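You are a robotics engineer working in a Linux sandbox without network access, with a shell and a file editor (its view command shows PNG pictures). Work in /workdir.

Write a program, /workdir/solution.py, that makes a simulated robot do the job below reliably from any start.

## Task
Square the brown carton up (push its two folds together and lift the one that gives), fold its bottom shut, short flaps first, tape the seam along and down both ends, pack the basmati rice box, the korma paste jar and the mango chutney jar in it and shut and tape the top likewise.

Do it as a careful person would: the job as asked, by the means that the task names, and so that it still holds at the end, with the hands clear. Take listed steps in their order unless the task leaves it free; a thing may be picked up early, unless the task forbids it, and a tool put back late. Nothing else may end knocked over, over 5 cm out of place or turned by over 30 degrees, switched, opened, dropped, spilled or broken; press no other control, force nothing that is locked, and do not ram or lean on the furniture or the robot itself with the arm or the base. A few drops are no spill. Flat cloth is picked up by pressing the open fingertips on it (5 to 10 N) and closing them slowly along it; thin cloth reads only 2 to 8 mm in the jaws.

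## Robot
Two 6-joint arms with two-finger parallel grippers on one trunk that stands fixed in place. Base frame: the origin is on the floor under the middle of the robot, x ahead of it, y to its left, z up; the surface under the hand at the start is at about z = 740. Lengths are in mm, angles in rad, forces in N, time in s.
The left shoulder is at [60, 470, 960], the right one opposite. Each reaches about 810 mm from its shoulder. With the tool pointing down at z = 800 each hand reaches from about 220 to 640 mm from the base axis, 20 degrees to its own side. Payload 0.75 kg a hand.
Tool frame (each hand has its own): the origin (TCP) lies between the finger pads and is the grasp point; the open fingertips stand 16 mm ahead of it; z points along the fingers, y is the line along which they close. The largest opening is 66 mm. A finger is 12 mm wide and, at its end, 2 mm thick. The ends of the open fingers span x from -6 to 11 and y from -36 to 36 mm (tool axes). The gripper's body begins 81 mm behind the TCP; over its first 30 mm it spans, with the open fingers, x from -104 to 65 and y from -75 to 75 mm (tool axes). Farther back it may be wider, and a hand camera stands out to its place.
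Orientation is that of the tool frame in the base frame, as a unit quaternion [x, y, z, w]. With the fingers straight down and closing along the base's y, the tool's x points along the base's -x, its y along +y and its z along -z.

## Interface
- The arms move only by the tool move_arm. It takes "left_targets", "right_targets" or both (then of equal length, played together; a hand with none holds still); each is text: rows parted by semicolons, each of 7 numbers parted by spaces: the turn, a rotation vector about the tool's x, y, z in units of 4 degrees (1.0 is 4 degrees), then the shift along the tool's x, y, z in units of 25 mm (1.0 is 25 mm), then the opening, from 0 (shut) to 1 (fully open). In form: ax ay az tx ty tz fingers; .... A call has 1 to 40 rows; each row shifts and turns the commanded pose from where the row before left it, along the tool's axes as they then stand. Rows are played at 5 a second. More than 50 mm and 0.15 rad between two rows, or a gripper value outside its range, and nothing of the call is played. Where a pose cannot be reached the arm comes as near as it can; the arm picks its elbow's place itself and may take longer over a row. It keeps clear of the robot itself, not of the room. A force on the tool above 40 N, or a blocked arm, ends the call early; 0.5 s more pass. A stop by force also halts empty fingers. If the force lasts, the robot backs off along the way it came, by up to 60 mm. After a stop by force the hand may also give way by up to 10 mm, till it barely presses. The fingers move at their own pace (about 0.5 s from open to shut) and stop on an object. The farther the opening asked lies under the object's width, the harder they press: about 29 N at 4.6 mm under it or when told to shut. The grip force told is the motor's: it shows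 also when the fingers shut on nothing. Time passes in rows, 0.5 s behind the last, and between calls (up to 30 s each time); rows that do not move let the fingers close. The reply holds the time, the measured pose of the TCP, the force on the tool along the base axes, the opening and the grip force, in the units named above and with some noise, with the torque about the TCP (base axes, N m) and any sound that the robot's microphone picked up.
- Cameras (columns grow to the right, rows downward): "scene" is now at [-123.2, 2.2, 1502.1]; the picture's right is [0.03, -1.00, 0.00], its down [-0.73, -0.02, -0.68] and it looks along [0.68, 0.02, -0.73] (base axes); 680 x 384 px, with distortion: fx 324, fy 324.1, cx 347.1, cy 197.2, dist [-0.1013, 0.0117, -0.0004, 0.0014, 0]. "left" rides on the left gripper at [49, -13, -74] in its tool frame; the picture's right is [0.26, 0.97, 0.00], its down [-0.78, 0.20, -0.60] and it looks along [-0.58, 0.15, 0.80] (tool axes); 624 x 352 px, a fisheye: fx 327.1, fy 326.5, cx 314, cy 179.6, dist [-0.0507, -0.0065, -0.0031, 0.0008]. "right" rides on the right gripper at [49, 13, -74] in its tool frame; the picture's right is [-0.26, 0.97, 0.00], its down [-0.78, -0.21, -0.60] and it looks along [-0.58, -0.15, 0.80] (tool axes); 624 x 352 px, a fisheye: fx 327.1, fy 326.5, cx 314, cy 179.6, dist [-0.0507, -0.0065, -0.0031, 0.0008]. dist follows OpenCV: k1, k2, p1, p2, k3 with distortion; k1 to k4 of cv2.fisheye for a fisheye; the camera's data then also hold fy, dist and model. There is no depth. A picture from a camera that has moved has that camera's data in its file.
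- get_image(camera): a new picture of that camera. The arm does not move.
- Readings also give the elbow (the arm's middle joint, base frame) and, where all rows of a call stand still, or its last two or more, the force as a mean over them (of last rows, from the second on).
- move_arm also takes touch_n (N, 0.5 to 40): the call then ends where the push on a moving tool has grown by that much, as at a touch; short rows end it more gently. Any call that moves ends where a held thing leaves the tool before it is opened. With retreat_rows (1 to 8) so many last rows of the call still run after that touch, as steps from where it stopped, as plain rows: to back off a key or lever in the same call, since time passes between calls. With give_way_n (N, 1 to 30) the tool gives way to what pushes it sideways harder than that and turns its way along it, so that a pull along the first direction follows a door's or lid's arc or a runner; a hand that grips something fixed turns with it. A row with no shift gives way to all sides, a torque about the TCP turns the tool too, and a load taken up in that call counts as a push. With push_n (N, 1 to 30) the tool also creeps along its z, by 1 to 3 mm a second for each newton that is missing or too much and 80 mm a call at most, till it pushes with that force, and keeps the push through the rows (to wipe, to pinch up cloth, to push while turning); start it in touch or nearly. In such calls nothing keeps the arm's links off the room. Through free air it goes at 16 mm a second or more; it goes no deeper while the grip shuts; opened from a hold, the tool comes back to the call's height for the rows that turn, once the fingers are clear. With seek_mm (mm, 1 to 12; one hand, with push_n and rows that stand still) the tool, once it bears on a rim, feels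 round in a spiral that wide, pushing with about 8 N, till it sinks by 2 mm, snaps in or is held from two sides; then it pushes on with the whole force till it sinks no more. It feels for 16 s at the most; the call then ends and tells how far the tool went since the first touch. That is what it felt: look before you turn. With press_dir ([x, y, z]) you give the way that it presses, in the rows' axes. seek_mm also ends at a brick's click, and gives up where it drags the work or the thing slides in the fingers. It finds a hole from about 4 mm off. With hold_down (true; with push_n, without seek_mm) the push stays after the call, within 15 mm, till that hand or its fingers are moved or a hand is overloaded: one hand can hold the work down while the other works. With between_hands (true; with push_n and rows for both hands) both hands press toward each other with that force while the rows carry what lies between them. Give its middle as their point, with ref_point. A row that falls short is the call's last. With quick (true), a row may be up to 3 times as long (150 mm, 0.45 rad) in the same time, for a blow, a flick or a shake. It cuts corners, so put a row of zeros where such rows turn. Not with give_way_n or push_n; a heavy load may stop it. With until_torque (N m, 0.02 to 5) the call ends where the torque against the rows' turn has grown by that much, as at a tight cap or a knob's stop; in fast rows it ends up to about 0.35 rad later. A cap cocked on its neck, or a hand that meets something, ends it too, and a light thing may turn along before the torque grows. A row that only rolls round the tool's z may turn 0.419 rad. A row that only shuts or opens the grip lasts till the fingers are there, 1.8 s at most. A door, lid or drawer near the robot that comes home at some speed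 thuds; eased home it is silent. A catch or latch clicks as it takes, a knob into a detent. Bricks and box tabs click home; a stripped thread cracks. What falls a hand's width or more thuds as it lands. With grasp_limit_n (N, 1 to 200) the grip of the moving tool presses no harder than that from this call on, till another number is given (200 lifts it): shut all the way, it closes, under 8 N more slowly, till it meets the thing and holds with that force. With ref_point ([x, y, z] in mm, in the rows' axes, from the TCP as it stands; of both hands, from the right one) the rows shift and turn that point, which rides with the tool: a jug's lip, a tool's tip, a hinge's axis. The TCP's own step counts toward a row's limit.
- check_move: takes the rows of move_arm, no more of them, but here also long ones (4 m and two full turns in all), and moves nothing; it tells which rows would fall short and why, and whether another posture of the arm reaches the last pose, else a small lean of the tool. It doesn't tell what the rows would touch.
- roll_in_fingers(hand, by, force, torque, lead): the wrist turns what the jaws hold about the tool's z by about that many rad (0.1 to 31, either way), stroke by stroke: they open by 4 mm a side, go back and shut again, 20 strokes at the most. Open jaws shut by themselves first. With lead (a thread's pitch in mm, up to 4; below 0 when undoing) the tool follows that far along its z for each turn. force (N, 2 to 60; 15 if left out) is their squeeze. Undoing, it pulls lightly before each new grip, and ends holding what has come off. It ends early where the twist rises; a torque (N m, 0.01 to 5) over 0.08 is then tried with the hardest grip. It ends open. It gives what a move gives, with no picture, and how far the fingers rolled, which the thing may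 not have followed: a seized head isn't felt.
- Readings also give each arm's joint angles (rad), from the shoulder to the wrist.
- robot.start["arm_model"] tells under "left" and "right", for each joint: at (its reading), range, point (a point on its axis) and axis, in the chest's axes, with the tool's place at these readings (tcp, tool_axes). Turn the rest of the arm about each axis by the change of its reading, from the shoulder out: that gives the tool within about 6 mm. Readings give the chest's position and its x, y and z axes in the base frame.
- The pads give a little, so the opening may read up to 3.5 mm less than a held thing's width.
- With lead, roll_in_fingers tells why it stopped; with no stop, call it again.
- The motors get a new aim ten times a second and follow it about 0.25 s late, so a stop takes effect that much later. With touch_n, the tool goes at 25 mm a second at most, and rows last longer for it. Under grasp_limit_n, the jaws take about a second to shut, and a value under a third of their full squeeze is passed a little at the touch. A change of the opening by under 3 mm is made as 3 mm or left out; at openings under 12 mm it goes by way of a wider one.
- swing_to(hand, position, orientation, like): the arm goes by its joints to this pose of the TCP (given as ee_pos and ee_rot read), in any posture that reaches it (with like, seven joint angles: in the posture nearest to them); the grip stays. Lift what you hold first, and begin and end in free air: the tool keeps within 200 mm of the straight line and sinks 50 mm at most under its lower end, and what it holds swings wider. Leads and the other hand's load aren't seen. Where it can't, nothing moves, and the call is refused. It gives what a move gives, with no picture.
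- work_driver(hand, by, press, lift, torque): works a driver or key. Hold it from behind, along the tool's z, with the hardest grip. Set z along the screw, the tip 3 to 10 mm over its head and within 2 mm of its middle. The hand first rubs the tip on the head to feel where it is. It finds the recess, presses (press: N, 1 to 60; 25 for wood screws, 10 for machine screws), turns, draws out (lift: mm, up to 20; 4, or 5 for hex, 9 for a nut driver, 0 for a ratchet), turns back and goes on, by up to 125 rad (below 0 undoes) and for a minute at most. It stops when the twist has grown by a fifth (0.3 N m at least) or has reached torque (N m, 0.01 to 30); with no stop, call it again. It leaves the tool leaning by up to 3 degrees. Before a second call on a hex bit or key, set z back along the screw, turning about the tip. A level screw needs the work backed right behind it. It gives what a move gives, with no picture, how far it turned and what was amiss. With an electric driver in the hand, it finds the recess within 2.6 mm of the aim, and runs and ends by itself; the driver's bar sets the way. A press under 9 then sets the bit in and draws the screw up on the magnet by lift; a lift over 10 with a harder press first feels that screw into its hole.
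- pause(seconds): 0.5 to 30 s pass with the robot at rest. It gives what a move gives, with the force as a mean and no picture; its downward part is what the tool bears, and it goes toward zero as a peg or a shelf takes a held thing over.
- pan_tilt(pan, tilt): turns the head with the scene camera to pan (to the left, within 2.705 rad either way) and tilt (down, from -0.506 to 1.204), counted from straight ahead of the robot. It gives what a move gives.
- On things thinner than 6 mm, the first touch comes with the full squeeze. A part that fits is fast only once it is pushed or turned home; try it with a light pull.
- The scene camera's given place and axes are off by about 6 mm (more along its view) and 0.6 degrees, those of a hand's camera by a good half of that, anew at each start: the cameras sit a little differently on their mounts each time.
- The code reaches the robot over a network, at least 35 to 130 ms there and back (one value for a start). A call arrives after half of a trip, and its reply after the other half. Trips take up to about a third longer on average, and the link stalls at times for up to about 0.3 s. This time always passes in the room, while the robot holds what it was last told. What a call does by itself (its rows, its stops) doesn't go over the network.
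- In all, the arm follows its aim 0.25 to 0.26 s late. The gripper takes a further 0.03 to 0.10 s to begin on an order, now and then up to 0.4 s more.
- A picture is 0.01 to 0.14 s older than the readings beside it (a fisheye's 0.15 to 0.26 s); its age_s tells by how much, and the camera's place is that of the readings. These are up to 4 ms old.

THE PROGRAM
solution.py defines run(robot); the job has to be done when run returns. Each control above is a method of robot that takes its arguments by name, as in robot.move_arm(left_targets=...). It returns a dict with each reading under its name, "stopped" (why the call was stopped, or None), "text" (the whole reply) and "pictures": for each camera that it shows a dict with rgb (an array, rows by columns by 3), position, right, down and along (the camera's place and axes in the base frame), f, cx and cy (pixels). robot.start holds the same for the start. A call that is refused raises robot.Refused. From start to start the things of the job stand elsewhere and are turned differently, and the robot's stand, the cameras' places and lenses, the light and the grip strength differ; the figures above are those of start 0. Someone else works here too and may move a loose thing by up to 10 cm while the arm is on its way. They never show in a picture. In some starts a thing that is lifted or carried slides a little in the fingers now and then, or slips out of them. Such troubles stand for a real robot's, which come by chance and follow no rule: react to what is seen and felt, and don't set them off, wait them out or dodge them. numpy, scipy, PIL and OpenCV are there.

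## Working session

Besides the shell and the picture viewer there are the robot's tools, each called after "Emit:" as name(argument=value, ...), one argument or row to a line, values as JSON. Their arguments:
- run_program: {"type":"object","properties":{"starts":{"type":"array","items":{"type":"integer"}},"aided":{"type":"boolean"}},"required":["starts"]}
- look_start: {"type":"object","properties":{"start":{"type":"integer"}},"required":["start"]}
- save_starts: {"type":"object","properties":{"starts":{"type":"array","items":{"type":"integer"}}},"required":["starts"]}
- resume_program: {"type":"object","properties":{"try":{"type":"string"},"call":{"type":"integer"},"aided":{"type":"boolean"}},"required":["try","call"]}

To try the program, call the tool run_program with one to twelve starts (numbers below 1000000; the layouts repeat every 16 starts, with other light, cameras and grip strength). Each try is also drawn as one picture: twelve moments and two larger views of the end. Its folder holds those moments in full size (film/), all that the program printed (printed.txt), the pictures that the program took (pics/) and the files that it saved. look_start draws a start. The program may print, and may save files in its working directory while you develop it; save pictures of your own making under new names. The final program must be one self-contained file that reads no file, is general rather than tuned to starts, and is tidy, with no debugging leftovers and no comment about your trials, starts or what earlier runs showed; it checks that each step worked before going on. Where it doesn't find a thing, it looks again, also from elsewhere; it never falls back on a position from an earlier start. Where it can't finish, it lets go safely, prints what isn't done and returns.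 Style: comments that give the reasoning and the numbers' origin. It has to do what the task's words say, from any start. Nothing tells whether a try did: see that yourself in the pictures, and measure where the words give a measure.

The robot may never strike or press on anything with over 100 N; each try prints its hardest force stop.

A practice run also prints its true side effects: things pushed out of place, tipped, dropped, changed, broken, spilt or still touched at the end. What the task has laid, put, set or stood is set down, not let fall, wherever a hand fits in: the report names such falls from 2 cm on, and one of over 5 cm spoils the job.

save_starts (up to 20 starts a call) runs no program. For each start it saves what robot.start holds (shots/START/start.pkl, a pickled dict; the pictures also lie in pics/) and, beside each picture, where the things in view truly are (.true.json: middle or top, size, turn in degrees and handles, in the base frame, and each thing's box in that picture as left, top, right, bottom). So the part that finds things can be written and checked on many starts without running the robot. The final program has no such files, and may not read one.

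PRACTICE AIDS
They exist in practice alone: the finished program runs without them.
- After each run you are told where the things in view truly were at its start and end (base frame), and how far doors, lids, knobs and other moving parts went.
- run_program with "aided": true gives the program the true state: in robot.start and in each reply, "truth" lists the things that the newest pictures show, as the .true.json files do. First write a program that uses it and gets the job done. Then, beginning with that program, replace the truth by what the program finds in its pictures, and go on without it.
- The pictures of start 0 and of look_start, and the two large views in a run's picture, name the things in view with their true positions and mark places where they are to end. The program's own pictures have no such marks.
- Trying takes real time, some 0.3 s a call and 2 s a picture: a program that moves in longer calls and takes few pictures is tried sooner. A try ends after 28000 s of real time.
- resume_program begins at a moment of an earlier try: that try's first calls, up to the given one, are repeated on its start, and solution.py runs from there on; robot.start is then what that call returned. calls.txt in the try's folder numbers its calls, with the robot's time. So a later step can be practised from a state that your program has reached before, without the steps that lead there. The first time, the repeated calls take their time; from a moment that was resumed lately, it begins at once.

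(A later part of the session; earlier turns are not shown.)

Emit:
run_program(
  starts=[0,3,4,5,6,8],
  aided=true,
)

```text
start 0: the program ran to its end; ended at 194 s after 123 calls; force stops 1, the hardest at 40 N; side effects: kit carton back bottom is still touched; picture: runs/105_start0/film.png
truly, at the start (base frame, mm): basmati rice box middle [599.0, 146.0, 773.0], turned 169.0 degrees; brown carton inside top [360.0, -138.0, 818.0], turned -99.0 degrees; korma paste jar middle [384.0, 104.0, 773.0], turned -155.0 degrees; mango chutney jar middle [480.0, 38.0, 773.0], turned 110.0 degrees; lid middle [384.0, 104.0, 802.0], turned -155.0 degrees; brown carton left bottom flap middle [326.0, -97.0, 748.0], turned to 0.0 degrees (shut 90.0, open 0.0); brown carton front bottom flap middle [317.0, -131.0, 742.0], turned to 0.0 degrees (shut 90.0, open 0.0); brown carton left wall middle [410.0, -111.0, 748.0], turned to 2.0 degrees (shut 90.0, open 0.0); lid middle [480.0, 38.0, 802.0], turned 110.0 degrees; brown carton back bottom flap middle [293.0, -279.0, 751.0], turned to 0.0 degrees (shut 90.0, open 0.0); brown carton back wall middle [380.0, -293.0, 751.0], turned to 178.0 degrees (shut 90.0, open 0.0); brown carton left top flap middle [494.0, -125.0, 748.0], turned to 0.0 degrees (shut 90.0, open 0.0); brown carton front top flap middle [492.0, -160.0, 742.0], turned to 0.0 degrees (shut 90.0, open 0.0); brown carton back top flap middle [468.0, -308.0, 751.0], turned to 0.0 degrees (shut 90.0, open 0.0); gold star middle [445.0, 295.0, 777.0], turned -90.0 degrees; wooden bead middle [380.0, 356.0, 752.0], turned 90.0 degrees
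truly, at the end (base frame, mm): brown carton middle [318.0, 10.0, 869.0], turned -90.0 degrees; basmati rice box middle [341.0, 286.0, 773.0], turned 136.0 degrees; korma paste jar middle [480.0, 178.0, 773.0], turned -141.0 degrees; mango chutney jar middle [296.0, 209.0, 773.0], turned 111.0 degrees; brown carton back bottom flap middle [400.0, -118.0, 955.0], turned to 7.0 degrees (shut 90.0, open 0.0); brown carton right bottom flap middle [360.0, -167.0, 953.0], turned to -4.2 degrees (shut 90.0, open 0.0); brown carton back wall middle [401.0, -118.0, 866.0], turned to 148.8 degrees (shut 90.0, open 0.0); brown carton right wall middle [359.0, -165.0, 868.0], turned to 31.2 degrees (shut 90.0, open 0.0); brown carton front bottom flap middle [322.0, 10.0, 958.0], turned to 0.3 degrees (shut 90.0, open 0.0); brown carton left bottom flap middle [364.0, 57.0, 952.0], turned to 0.0 degrees (shut 90.0, open 0.0); brown carton back top flap middle [393.0, -118.0, 777.0], turned to 5.6 degrees (shut 90.0, open 0.0); brown carton right top flap middle [353.0, -166.0, 783.0], turned to -3.0 degrees (shut 90.0, open 0.0); brown carton front top flap middle [315.0, 10.0, 781.0], turned to 1.4 degrees (shut 90.0, open 0.0); brown carton left top flap middle [356.0, 57.0, 783.0], turned to -0.0 degrees (shut 90.0, open 0.0); wooden bead middle [380.0, 480.0, 752.0], turned 90.0 degrees; wooden bead middle [380.0, 418.0, 752.0], turned 90.0 degrees
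truly, parts that move: brown carton left bottom flap turns from 90 (shut) to 0 (open) degrees: 0 at the start, 0 to 0 on the way, 0 at the end; brown carton front bottom flap turns from 90 (shut) to 0 (open) degrees: 0 at the start, 0 to 0.3 on the way, 0.3 at the end; brown carton left wall turns from 90 (shut) to 0 (open) degrees: 2 at the start, 2 to 77.5 on the way, 31.2 at the end; brown carton back bottom flap turns from 90 (shut) to 0 (open) degrees: 0 at the start, -4.3 to 7.5 on the way, 7 at the end; brown carton back wall turns from 90 (shut) to 0 (open) degrees: 178 at the start, 102.5 to 178 on the way, 148.8 at the end; brown carton left top flap turns from 90 (shut) to 0 (open) degrees: 0 at the start, 0 to 0 on the way, -0 at the end; brown carton front top flap turns from 90 (shut) to 0 (open) degrees: 0 at the start, 0 to 1.7 on the way, 1.4 at the end; brown carton back top flap turns from 90 (shut) to 0 (open) degrees: 0 at the start, 0 to 7.5 on the way, 5.6 at the end

start 3: the program ran to its end; ended at 664 s after 329 calls; force stops 1, the hardest at 40 N; side effects: kit carton back top is still touched; kit carton front top is still touched; picture: runs/105_start3/film.png
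truly, at the start (base frame, mm): brown carton middle [445.0, -55.0, 742.0], turned -90.0 degrees; basmati rice box middle [561.0, 149.0, 773.0], turned 129.0 degrees; brown carton inside top [400.0, -55.0, 818.0], turned -90.0 degrees; korma paste jar middle [395.0, 218.0, 773.0], turned 142.0 degrees; mango chutney jar middle [500.0, 273.0, 773.0], turned -144.0 degrees; lid middle [395.0, 218.0, 802.0], turned 142.0 degrees; brown carton left bottom flap middle [360.0, -20.0, 748.0], turned to 0.0 degrees (shut 90.0, open 0.0); lid middle [500.0, 273.0, 802.0], turned -144.0 degrees; brown carton front bottom flap middle [356.0, -55.0, 742.0], turned to 0.0 degrees (shut 90.0, open 0.0); brown carton back bottom flap middle [356.0, -205.0, 751.0], turned to 0.0 degrees (shut 90.0, open 0.0); brown carton left wall middle [445.0, -20.0, 748.0], turned to 2.0 degrees (shut 90.0, open 0.0); gold star middle [445.0, 395.0, 777.0], turned -90.0 degrees; brown carton back wall middle [445.0, -205.0, 751.0], turned to 178.0 degrees (shut 90.0, open 0.0); brown carton left top flap middle [530.0, -20.0, 748.0], turned to 0.0 degrees (shut 90.0, open 0.0); red candle middle [532.0, 423.0, 773.0], turned 90.0 degrees; wooden bead middle [380.0, 456.0, 752.0], turned 90.0 degrees
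truly, at the end (base frame, mm): brown carton middle [378.0, 6.0, 792.0], turned -30.0 degrees; mango chutney jar middle [362.0, -19.0, 776.0], turned -60.0 degrees; brown carton left top flap middle [277.0, -24.0, 839.0], turned to 89.7 degrees (shut 90.0, open 0.0); red tape gun middle [461.0, -442.0, 769.0], turned 11.0 degrees; brown carton left wall middle [244.0, -5.0, 792.0], turned to 88.9 degrees (shut 90.0, open 0.0); brown carton front top flap middle [359.0, -27.0, 843.0], turned to 90.0 degrees (shut 90.0, open 0.0); brown carton back top flap middle [323.0, -95.0, 843.0], turned to 90.0 degrees (shut 90.0, open 0.0); lid middle [362.0, -19.0, 806.0], turned -60.0 degrees; brown carton back wall middle [304.0, -128.0, 792.0], turned to 91.1 degrees (shut 90.0, open 0.0); brown carton front bottom flap middle [359.0, -27.0, 742.0], turned to 90.0 degrees (shut 90.0, open 0.0); brown carton back bottom flap middle [323.0, -95.0, 742.0], turned to 90.0 degrees (shut 90.0, open 0.0); brown carton right bottom flap middle [404.0, -98.0, 745.0], turned to 89.7 degrees (shut 90.0, open 0.0); brown carton right wall middle [438.0, -117.0, 792.0], turned to 88.9 degrees (shut 90.0, open 0.0); carton leaflet middle [732.0, -130.0, 873.0], turned -90.0 degrees
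truly, parts that move: brown carton left bottom flap turns from 90 (shut) to 0 (open) degrees: 0 at the start, 0 to 150.7 on the way, 89.7 at the end; brown carton front bottom flap turns from 90 (shut) to 0 (open) degrees: 0 at the start, -2.3 to 90.4 on the way, 90 at the end; brown carton back bottom flap turns from 90 (shut) to 0 (open) degrees: 0 at the start, -7.8 to 90.4 on the way, 90 at the end; brown carton left wall turns from 90 (shut) to 0 (open) degrees: 2 at the start, 2 to 125.6 on the way, 88.9 at the end; brown carton back wall turns from 90 (shut) to 0 (open) degrees: 178 at the start, 54.4 to 178 on the way, 91.1 at the end; brown carton left top flap turns from 90 (shut) to 0 (open) degrees: 0 at the start, -78.4 to 109 on the way, 89.7 at the end; brown carton back top flap turns from 90 (shut) to 0 (open) degrees: 0 at the start, -77.2 to 90.7 on the way, 90 at the end; brown carton front top flap turns from 90 (shut) to 0 (open) degrees: 0 at the start, -82.9 to 90.4 on the way, 90 at the end

start 4: the program ran to its end; ended at 115 s after 79 calls; force stops 1, the hardest at 40 N; side effects: kit carton is still touched; kit carton back is still touched; picture: runs/105_start4/film.png
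truly, at the start (base frame, mm): basmati rice box middle [576.0, 154.0, 773.0], turned -12.0 degrees; brown carton inside top [372.0, -120.0, 818.0], turned -95.0 degrees; korma paste jar middle [304.0, 58.0, 773.0], turned 22.0 degrees; mango chutney jar middle [403.0, 205.0, 773.0], turned -109.0 degrees; brown carton left wall middle [419.0, -89.0, 748.0], turned to 2.0 degrees (shut 90.0, open 0.0); brown carton front bottom flap middle [328.0, -116.0, 742.0], turned to 0.0 degrees (shut 90.0, open 0.0); brown carton left bottom flap middle [335.0, -81.0, 748.0], turned to 0.0 degrees (shut 90.0, open 0.0); brown carton back wall middle [403.0, -273.0, 751.0], turned to 178.0 degrees (shut 90.0, open 0.0); brown carton back bottom flap middle [314.0, -265.0, 751.0], turned to 0.0 degrees (shut 90.0, open 0.0); brown carton front top flap middle [504.0, -131.0, 742.0], turned to 0.0 degrees (shut 90.0, open 0.0); brown carton left top flap middle [504.0, -96.0, 748.0], turned to 0.0 degrees (shut 90.0, open 0.0); brown carton back top flap middle [491.0, -281.0, 751.0], turned to 0.0 degrees (shut 90.0, open 0.0); lid middle [304.0, 58.0, 802.0], turned 22.0 degrees; lid middle [403.0, 205.0, 802.0], turned -109.0 degrees; carton leaflet middle [682.0, -180.0, 873.0], turned -90.0 degrees; red tape gun middle [406.0, -518.0, 769.0], turned 11.0 degrees
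truly, at the end (base frame, mm): brown carton middle [421.0, -69.0, 747.0], turned -91.0 degrees; basmati rice box middle [505.0, 165.0, 773.0], turned -46.0 degrees; brown carton inside top [377.0, -64.0, 823.0], turned -91.0 degrees; korma paste jar middle [281.0, 190.0, 773.0], turned 22.0 degrees; mango chutney jar middle [403.0, 205.0, 773.0], turned -109.0 degrees; brown carton left wall middle [422.0, -33.0, 755.0], turned to 4.5 degrees (shut 90.0, open 0.0); brown carton right wall middle [417.0, -253.0, 760.0], turned to 4.5 degrees (shut 90.0, open 0.0); brown carton left bottom flap middle [337.0, -31.0, 755.0], turned to 0.0 degrees (shut 90.0, open 0.0); brown carton back wall middle [418.0, -217.0, 768.0], turned to 175.5 degrees (shut 90.0, open 0.0); brown carton left top flap middle [507.0, -35.0, 755.0], turned to 0.0 degrees (shut 90.0, open 0.0); brown carton right bottom flap middle [332.0, -251.0, 760.0], turned to -0.0 degrees (shut 90.0, open 0.0); brown carton front bottom flap middle [333.0, -66.0, 747.0], turned to 0.0 degrees (shut 90.0, open 0.0); brown carton back top flap middle [507.0, -219.0, 768.0], turned to 0.0 degrees (shut 90.0, open 0.0); brown carton front top flap middle [510.0, -71.0, 747.0], turned to 0.3 degrees (shut 90.0, open 0.0); brown carton back bottom flap middle [329.0, -215.0, 769.0], turned to 0.0 degrees (shut 90.0, open 0.0); lid middle [403.0, 205.0, 802.0], turned -109.0 degrees
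truly, parts that move: brown carton left wall turns from 90 (shut) to 0 (open) degrees: 2 at the start, 2 to 4.6 on the way, 4.5 at the end; brown carton front bottom flap turns from 90 (shut) to 0 (open) degrees: 0 at the start, 0 to 0 on the way, 0 at the end; brown carton left bottom flap turns from 90 (shut) to 0 (open) degrees: 0 at the start, 0 to 0 on the way, 0 at the end; brown carton back wall turns from 90 (shut) to 0 (open) degrees: 178 at the start, 175.4 to 178 on the way, 175.5 at the end; brown carton back bottom flap turns from 90 (shut) to 0 (open) degrees: 0 at the start, 0 to 0 on the way, 0 at the end; brown carton front top flap turns from 90 (shut) to 0 (open) degrees: 0 at the start, 0 to 0.3 on the way, 0.3 at the end; brown carton left top flap turns from 90 (shut) to 0 (open) degrees: 0 at the start, 0 to 0 on the way, 0 at the end; brown carton back top flap turns from 90 (shut) to 0 (open) degrees: 0 at the start, 0 to 0 on the way, 0 at the end

start 5: the program ran to its end; ended at 135 s after 90 calls; force stops 0; side effects: none; picture: runs/105_start5/film.png
truly, at the start (base frame, mm): basmati rice box middle [664.0, 201.0, 773.0], turned -175.0 degrees; brown carton inside top [435.0, -70.0, 818.0], turned -108.0 degrees; korma paste jar middle [383.0, 107.0, 773.0], turned -79.0 degrees; mango chutney jar middle [548.0, 132.0, 773.0], turned 138.0 degrees; brown carton front bottom flap middle [393.0, -57.0, 742.0], turned to 0.0 degrees (shut 90.0, open 0.0); brown carton left bottom flap middle [407.0, -25.0, 748.0], turned to 0.0 degrees (shut 90.0, open 0.0); lid middle [383.0, 107.0, 802.0], turned -79.0 degrees; brown carton back bottom flap middle [347.0, -200.0, 751.0], turned to 0.0 degrees (shut 90.0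, open 0.0); brown carton left wall middle [488.0, -50.0, 748.0], turned to 2.0 degrees (shut 90.0, open 0.0); brown carton back wall middle [432.0, -227.0, 751.0], turned to 178.0 degrees (shut 90.0, open 0.0); red tree stand middle [535.0, 710.0, 855.0], turned -90.0 degrees; wooden bead middle [430.0, 530.0, 752.0], turned 90.0 degrees; brown carton left top flap middle [569.0, -76.0, 748.0], turned to 0.0 degrees (shut 90.0, open 0.0); brown carton front top flap middle [562.0, -111.0, 742.0], turned to 0.0 degrees (shut 90.0, open 0.0); brown carton back top flap middle [517.0, -253.0, 751.0], turned to 0.0 degrees (shut 90.0, open 0.0); lid middle [548.0, 132.0, 802.0], turned 138.0 degrees
truly, at the end (base frame, mm): basmati rice box middle [558.0, 241.0, 773.0], turned 89.0 degrees; brown carton inside top [410.0, -74.0, 818.0], turned -98.0 degrees; korma paste jar middle [482.0, 213.0, 773.0], turned -61.0 degrees; mango chutney jar middle [334.0, 224.0, 773.0], turned 126.0 degrees; brown carton left bottom flap middle [374.0, -34.0, 748.0], turned to 0.0 degrees (shut 90.0, open 0.0); brown carton left wall middle [459.0, -45.0, 748.0], turned to 2.0 degrees (shut 90.0, open 0.0); brown carton right wall middle [429.0, -264.0, 744.0], turned to 2.0 degrees (shut 90.0, open 0.0); brown carton front bottom flap middle [366.0, -68.0, 742.0], turned to 0.0 degrees (shut 90.0, open 0.0); brown carton right bottom flap middle [345.0, -252.0, 744.0], turned to -0.0 degrees (shut 90.0, open 0.0); brown carton right top flap middle [513.0, -275.0, 744.0], turned to -0.0 degrees (shut 90.0, open 0.0); brown carton back wall middle [434.0, -229.0, 751.0], turned to 178.0 degrees (shut 90.0, open 0.0); red tape gun middle [501.0, -506.0, 769.0], turned 21.0 degrees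; lid middle [482.0, 213.0, 802.0], turned -61.0 degrees; brown carton left top flap middle [543.0, -57.0, 748.0], turned to 0.0 degrees (shut 90.0, open 0.0); brown carton back bottom flap middle [346.0, -217.0, 751.0], turned to 0.0 degrees (shut 90.0, open 0.0); brown carton back top flap middle [522.0, -241.0, 751.0], turned to 0.0 degrees (shut 90.0, open 0.0)
truly, parts that move: brown carton front bottom flap turns from 90 (shut) to 0 (open) degrees: 0 at the start, 0 to 0 on the way, 0 at the end; brown carton left bottom flap turns from 90 (shut) to 0 (open) degrees: 0 at the start, 0 to 0 on the way, 0 at the end; brown carton back bottom flap turns from 90 (shut) to 0 (open) degrees: 0 at the start, 0 to 0 on the way, 0 at the end; brown carton left wall turns from 90 (shut) to 0 (open) degrees: 2 at the start, 2 to 2 on the way, 2 at the end; brown carton back wall turns from 90 (shut) to 0 (open) degrees: 178 at the start, 178 to 178 on the way, 178 at the end; brown carton left top flap turns from 90 (shut) to 0 (open) degrees: 0 at the start, 0 to 0 on the way, 0 at the end; brown carton front top flap turns from 90 (shut) to 0 (open) degrees: 0 at the start, 0 to 0 on the way, 0 at the end; brown carton back top flap turns from 90 (shut) to 0 (open) degrees: 0 at the start, 0 to 0 on the way, 0 at the end

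start 6: the program ran to its end; ended at 193 s after 119 calls; force stops 0; side effects: kit carton right bottom is still touched; kit carton left bottom is still touched; picture: runs/105_start6/film.png
truly, at the start (base frame, mm): basmati rice box middle [490.0, -28.0, 773.0], turned -100.0 degrees; brown carton inside top [400.0, -205.0, 818.0], turned -90.0 degrees; korma paste jar middle [604.0, 99.0, 773.0], turned 142.0 degrees; mango chutney jar middle [493.0, 167.0, 773.0], turned 62.0 degrees; brown carton left bottom flap middle [360.0, -170.0, 748.0], turned to 0.0 degrees (shut 90.0, open 0.0); brown carton front bottom flap middle [356.0, -205.0, 742.0], turned to 0.0 degrees (shut 90.0, open 0.0); brown carton left wall middle [445.0, -170.0, 748.0], turned to 2.0 degrees (shut 90.0, open 0.0); brown carton back bottom flap middle [356.0, -355.0, 751.0], turned to 0.0 degrees (shut 90.0, open 0.0); brown carton back wall middle [445.0, -355.0, 751.0], turned to 178.0 degrees (shut 90.0, open 0.0); brown carton left top flap middle [530.0, -170.0, 748.0], turned to 0.0 degrees (shut 90.0, open 0.0); brown carton front top flap middle [534.0, -205.0, 742.0], turned to 0.0 degrees (shut 90.0, open 0.0); brown carton back top flap middle [534.0, -355.0, 751.0], turned to 0.0 degrees (shut 90.0, open 0.0); lid middle [493.0, 167.0, 802.0], turned 62.0 degrees; gold star middle [445.0, 245.0, 777.0], turned -90.0 degrees; carton leaflet middle [732.0, -280.0, 873.0], turned -90.0 degrees; wooden bead middle [380.0, 306.0, 752.0], turned 90.0 degrees
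truly, at the end (base frame, mm): brown carton middle [344.0, 13.0, 866.0], turned -90.0 degrees; basmati rice box middle [288.0, 242.0, 773.0], turned 95.0 degrees; korma paste jar middle [360.0, 241.0, 773.0], turned -163.0 degrees; mango chutney jar middle [493.0, 167.0, 773.0], turned 62.0 degrees; brown carton left bottom flap middle [375.0, 54.0, 951.0], turned to -1.5 degrees (shut 90.0, open 0.0); brown carton right bottom flap middle [368.0, -168.0, 951.0], turned to -1.8 degrees (shut 90.0, open 0.0); brown carton front bottom flap middle [344.0, 13.0, 955.0], turned to 0.1 degrees (shut 90.0, open 0.0); brown carton back bottom flap middle [400.0, -128.0, 955.0], turned to -1.2 degrees (shut 90.0, open 0.0); brown carton right wall middle [369.0, -168.0, 866.0], turned to 20.2 degrees (shut 90.0, open 0.0); brown carton left wall middle [374.0, 53.0, 866.0], turned to 20.2 degrees (shut 90.0, open 0.0); brown carton back wall middle [399.0, -128.0, 866.0], turned to 159.8 degrees (shut 90.0, open 0.0); brown carton right top flap middle [370.0, -168.0, 782.0], turned to 0.4 degrees (shut 90.0, open 0.0); brown carton left top flap middle [375.0, 54.0, 782.0], turned to -1.4 degrees (shut 90.0, open 0.0); brown carton front top flap middle [344.0, 13.0, 778.0], turned to -0.1 degrees (shut 90.0, open 0.0); brown carton back top flap middle [399.0, -128.0, 778.0], turned to 0.8 degrees (shut 90.0, open 0.0); lid middle [493.0, 167.0, 802.0], turned 62.0 degrees
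truly, parts that move: brown carton left bottom flap turns from 90 (shut) to 0 (open) degrees: 0 at the start, -1.5 to 0 on the way, -1.5 at the end; brown carton front bottom flap turns from 90 (shut) to 0 (open) degrees: 0 at the start, 0 to 0.2 on the way, 0.1 at the end; brown carton left wall turns from 90 (shut) to 0 (open) degrees: 2 at the start, 2 to 76.9 on the way, 20.2 at the end; brown carton back bottom flap turns from 90 (shut) to 0 (open) degrees: 0 at the start, -10.5 to 3.4 on the way, -1.2 at the end; brown carton back wall turns from 90 (shut) to 0 (open) degrees: 178 at the start, 103.1 to 178 on the way, 159.8 at the end; brown carton left top flap turns from 90 (shut) to 0 (open) degrees: 0 at the start, -1.4 to 0 on the way, -1.4 at the end; brown carton front top flap turns from 90 (shut) to 0 (open) degrees: 0 at the start, -0.1 to 2 on the way, -0.1 at the end; brown carton back top flap turns from 90 (shut) to 0 (open) degrees: 0 at the start, -0.4 to 0.8 on the way, 0.8 at the end

start 8: the program ran to its end; ended at 185 s after 117 calls; force stops 0; side effects: kit carton back bottom is still touched; picture: runs/105_start8/film.png
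truly, at the start (base frame, mm): basmati rice box middle [599.0, 126.0, 773.0], turned 9.0 degrees; brown carton inside top [396.0, -111.0, 818.0], turned -117.0 degrees; korma paste jar middle [477.0, 81.0, 773.0], turned 10.0 degrees; mango chutney jar middle [314.0, 87.0, 773.0], turned -32.0 degrees; lid middle [314.0, 87.0, 802.0], turned -32.0 degrees; brown carton back wall middle [367.0, -264.0, 751.0], turned to 178.0 degrees (shut 90.0, open 0.0); lid middle [477.0, 81.0, 802.0], turned 10.0 degrees; brown carton back bottom flap middle [288.0, -224.0, 751.0], turned to 0.0 degrees (shut 90.0, open 0.0); brown carton back top flap middle [446.0, -305.0, 751.0], turned to 0.0 degrees (shut 90.0, open 0.0); brown carton front bottom flap middle [357.0, -90.0, 742.0], turned to 0.0 degrees (shut 90.0, open 0.0); brown carton left wall middle [452.0, -100.0, 748.0], turned to 2.0 degrees (shut 90.0, open 0.0); brown carton left bottom flap middle [376.0, -61.0, 748.0], turned to 0.0 degrees (shut 90.0, open 0.0); brown carton front top flap middle [515.0, -172.0, 742.0], turned to 0.0 degrees (shut 90.0, open 0.0); brown carton left top flap middle [527.0, -139.0, 748.0], turned to 0.0 degrees (shut 90.0, open 0.0); gold star middle [445.0, 295.0, 777.0], turned -90.0 degrees; wooden bead middle [380.0, 356.0, 752.0], turned 90.0 degrees
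truly, at the end (base frame, mm): brown carton middle [392.0, -304.0, 768.0], turned -119.0 degrees; basmati rice box middle [318.0, 302.0, 773.0], turned -49.0 degrees; brown carton inside top [349.0, -271.0, 838.0], turned -119.0 degrees; korma paste jar middle [310.0, 210.0, 773.0], turned 8.0 degrees; mango chutney jar middle [492.0, 186.0, 773.0], turned -9.0 degrees; brown carton back bottom flap middle [249.0, -358.0, 857.0], turned to -0.7 degrees (shut 90.0, open 0.0); brown carton right bottom flap middle [231.0, -408.0, 820.0], turned to 1.3 degrees (shut 90.0, open 0.0); brown carton back wall middle [326.0, -399.0, 867.0], turned to 147.3 degrees (shut 90.0, open 0.0); brown carton right wall middle [305.0, -448.0, 830.0], turned to 32.7 degrees (shut 90.0, open 0.0); brown carton back top flap middle [404.0, -441.0, 878.0], turned to 0.0 degrees (shut 90.0, open 0.0); brown carton right top flap middle [380.0, -488.0, 840.0], turned to -0.0 degrees (shut 90.0, open 0.0); wooden bead middle [380.0, 480.0, 752.0], turned 90.0 degrees; wooden bead middle [380.0, 418.0, 752.0], turned 90.0 degrees; wooden bead middle [380.0, 356.0, 752.0], turned 90.0 degrees; wooden bead middle [442.0, 449.0, 752.0], turned 90.0 degrees; wooden bead middle [442.0, 387.0, 752.0], turned 90.0 degrees
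truly, parts that move: brown carton back wall turns from 90 (shut) to 0 (open) degrees: 178 at the start, 102.4 to 178 on the way, 147.3 at the end; brown carton back bottom flap turns from 90 (shut) to 0 (open) degrees: 0 at the start, -0.7 to 0 on the way, -0.7 at the end; brown carton back top flap turns from 90 (shut) to 0 (open) degrees: 0 at the start, 0 to 0 on the way, 0 at the end; brown carton front bottom flap turns from 90 (shut) to 0 (open) degrees: 0 at the start, -0.1 to 1.6 on the way, 1.6 at the end; brown carton left wall turns from 90 (shut) to 0 (open) degrees: 2 at the start, 2 to 77.6 on the way, 35.4 at the end; brown carton left bottom flap turns from 90 (shut) to 0 (open) degrees: 0 at the start, 0 to 0 on the way, 0 at the end; brown carton front top flap turns from 90 (shut) to 0 (open) degrees: 0 at the start, 0 to 0 on the way, 0 at the end; brown carton left top flap turns from 90 (shut) to 0 (open) degrees: 0 at the start, 0 to 0 on the way, 0 at the end
```

```bash
cd /workdir && ./st
```

```text
## 105_start0 == 4 stand_up @107 t=168 real 249
<run_path>.Setback: stopped in row 2 (right hand): the force on the tool passed its limit at 40 N (the readings are from after the stop); the commande
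## 105_start3 == 15 tape @318 t=644 real 1128
<run_path>.Setback: stopped in row 7 (right hand): the force on the tool passed its limit at 40 N (the readings are from after the stop); the commande
## 105_start4 == 3 open_up @65 t=94 real 139
<run_path>.Setback: stopped in row 9 (left hand): the force on the tool passed its limit at 40 N (the readings are from after the stop); the commanded
## 105_start5 == 3 open_up @86 t=129 real 196
<run_path>.Setback: the carton has been moved
## 105_start6 == 5 square @114 t=184 real 277
<run_path>.Setback: a short flap is not in the jaws
## 105_start8 == 4 stand_up @115 t=182 real 278
<run_path>.Setback: stopped in row 12 (right hand): the arm was blocked (arm near the robot's body); the commanded pose is now the measured one
```

```bash
cd /workdir && ./sl 0 4 | tail -6; ./sl 6 4 5; ./sl 8 3 4 | tail -14; ./sl 4 3 | tail -7; ./sl 5 2 3 | grep 'lying\|==' ; ./sl 3 15 | tail -5
```

```text
 [119] r [392 -119 1004] e[8 -1 24] F[7 6 34] w2.5 | (350,-54) 1 t1 bbf=2 lw=31
 [120] r [394 -119 1002] e[9 -1 27] F[7 4 37] w2.5 | (355,-54) 0 t2 bbf=5 btf=4 lw=31 rbf=-3 rtf=-2
 [121] r [396 -119 1002] e[12 -1 30] F[8 6 37] w2.3 | (359,-54) 0 t2 bbf=8 btf=8 lw=31 rbf=-5 rtf=-5
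 >>[122] stopped in row 2 (right hand): the force on the tool passed its limit at 40 N (the readings are from after the stop); the commanded pose is now the measured
 [122] r [397 -119 1001] e[13 -1 34] F[0 0 3] w2.5 | (358,-54) 1 t2 bbf=7 btf=6 lw=31 rbf=-4 rtf=-3
<run_path>.Setback: stopped in row 2 (right hand): the force on the tool passed its limit at 40 N (the readings are from after the stop); the commanded pose is now t
== 4 stand_up @101 t=160 real 238
 [102] r [291 -202 952] e[0 0 0] F[1 1 4] w66.0 | (427,-69) -2 lw=25
 [103] r [291 -203 841] e[0 -2 0] F[1 2 4] w66.0 | (427,-69) -2 lw=25
 [104] r [312 -204 811] e[-4 -2 -4] F[-2 -3 5] w66.0 | (427,-69) -2 lw=25
 [105] r [329 -208 846] e[-2 -6 -11] F[0 -1 0] w4.3 | (436,-53) -0 t20 bbf=-10 ftf=2 lw=2
 [106] r [382 -121 1021] e[-2 -3 -8] F[-9 -10 -6] w2.4 | (360,-64) 0 t5 bbf=-2 lw=21
 [107] r [385 -118 1002] e[1 0 0] F[2 1 6] w2.4 | (362,-58) -0 t3 lw=21
 [108] r [386 -120 999] e[2 -2 0] F[4 2 8] w2.4 | (364,-58) -0 t1 bbf=2 ftf=2 lw=20
 [109] r [388 -120 997] e[4 -2 3] F[7 5 16] w2.4 | (365,-58) -0 bbf=3 ftf=2 lw=19 rbf=-2
 [110] r [388 -121 997] e[4 -3 7] F[5 5 19] w2.4 | (365,-58) -0 bbf=3 ftf=2 lw=19 rbf=-2
 [111] r [388 -121 987] e[0 0 -4] F[-1 0 3] w29.4 | (365,-58) -0 ftf=2 lw=19
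 [112] r [315 -200 1032] e[2 1 -8] F[8 9 3] w29.4 | (365,-58) -0 lw=19
 [113] r [302 -469 1057] e[-11 -268 17] F[7 1 2] w29.4 | 
 [114] bottom up [365.3 -58.5] psi -0.1 sh 19 flaps [0 -1 0 1 -1 1 2 0] tilt 0 z 866 
== 5 square @114 t=184 real 277
 [115] l [308 125 1018] e[1 1 -8] F[-6 8 -3] w49.8 | r [279 -234 1020] e[-5 -2 -6] F[-4 -5 -2] w49.4 | (366,-58) -0 ftf=2 lw=19
 [116] l [372 35 1018] e[0 0 -8] F[-10 14 -7] w49.8 | r [356 -153 1019] e[-3 -1 -7] F[-8 -9 -4] w49.4 | (366,-58) -0 ftf=2 lw=19
 [117] l [372 34 1006] e[1 -1 25] F[0 1 27] w49.9 | r [358 -151 979] e[-2 0 -2] F[0 1 6] w49.3 | (368,-57) -0 ftf=2 lw=21
 [118] l [370 34 977] e[-1 -1 -4] F[0 0 3] | r [358 -152 976] e[-1 0 -5] F[1 2 4] w2.4 | (370,-57) -0 lw=20 rbf=-2
<run_path>.Setback: a short flap is not in the jaws
 [106] r [418 -336 758] e[-1 -19 -4] F[-7 -10 4] w14.8 | (422,-64) -0 lw=2
 [107] l [419 59 754] e[21 20 0] F[5 8 12] | r [419 -334 757] e[9 -27 -5] F[6 -15 5] w14.5 | (423,-62) -0 t1 lw=2
 [108] l [418 58 754] e[33 32 -3] F[2 17 16] | r [420 -333 778] e[16 -49 -14] F[8 -21 -5] w12.8 | (424,-62) -0 t2 lw=2
 [109] l [418 59 754] e[18 19 -4] F[-3 10 8] | r [417 -309 838] e[8 -28 -10] F[0 -13 0] w14.8 | (423,-62) -0 t1 lw=36
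 [110] l [417 61 754] e[5 8 -3] F[-4 6 8] | r [413 -222 899] e[0 -7 -8] F[-8 -6 0] w15.7 | (419,-62) -2 t1 lw=78
 [111] l [410 99 753] e[-8 -4 -15] F[7 -8 -5] | r [416 -352 854] e[-2 1 -11] F[9 2 -5] w15.9 | (423,-114) -1 t1 lw=38
 [112] l [341 181 930] e[0 -1 -10] F[8 -4 -3] | r [315 -386 936] e[1 1 -4] F[8 1 -2] w15.9 | (322,-175) -1 t13 
 [113] l [299 469 1051] e[-42 287 111] F[2 0 -4] | 
 [114] r [299 -470 1052] e[-14 -82 112] F[0 -1 -7] w15.9 | 
 [115] lying [310.1 -334.5] psi -3.8 sh 35 flaps [0 0 0 0 0 0 0 0] tilt 37 z 823 
== 4 stand_up @115 t=182 real 278
 >>[116] stopped in row 12 (right hand): the arm was blocked (arm near the robot's body); the commanded pose is now the measured one
 [116] r [142 -447 1010] e[-27 1 35] F[-2 -4 -5] w65.8 | (393,-303) -29 t10 
<run_path>.Setback: stopped in row 12 (right hand): the arm was blocked (arm near the robot's body); the commanded pose is now the measured one
 [74] r [408 -364 758] e[-5 -3 -5] F[-4 -1 4] w16.0 | (413,-89) -0 lw=2
 [75] r [408 -347 759] e[-5 -5 -4] F[-5 -3 3] w15.8 | (414,-72) -1 lw=2
 [76] r [411 -343 758] e[-1 -18 -5] F[-5 -9 4] w14.8 | (417,-69) -1 lw=2
 [77] l [416 53 757] e[23 19 0] F[4 10 13] | r [414 -342 758] e[8 -28 -5] F[3 -14 4] w14.1 | (420,-69) -1 lw=2
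 >>[78] stopped in row 9 (left hand): the force on the tool passed its limit at 40 N (the readings are from after the stop); the commanded pose is now the measured o
 [78] l [417 54 757] e[37 32 -2] F[2 -1 0] | r [415 -342 780] e[15 -49 -13] F[0 -2 2] w15.8 | (421,-68) -1 t2 lw=5
<run_path>.Setback: stopped in row 9 (left hand): the force on the tool passed its limit at 40 N (the readings are from after the stop); the commanded pose is now th
== 2 fetch_all @69 t=105 real 162
 [74] lying [477.4 -83.6] psi -17.6 sh 2 flaps [0 0 0 0 0 0 0 0] tilt 0 z 742 
== 3 open_up @86 t=129 real 196
 [89] lying [454.1 -80.3] psi -7.8 sh 2 flaps [0 0 0 0 0 0 0 0] tilt 0 z 742 
 [325] r [412 -471 966] e[-2 1 -2] F[2 0 3] w52.5 | (341,-61) 60 lw=89
 [326] r [413 -472 828] e[-1 0 0] F[1 0 4] w52.5 | (341,-61) 60 lw=89
 >>[328] stopped in row 7 (right hand): the force on the tool passed its limit at 40 N (the readings are from after the stop); the commanded pose is now the measured
 [328] r [428 -474 794] e[13 -2 26] F[-2 0 -6] w52.5 | (341,-61) 60 lw=89
<run_path>.Setback: stopped in row 7 (right hand): the force on the tool passed its limit at 40 N (the readings are from after the stop); the commanded pose is now t
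```

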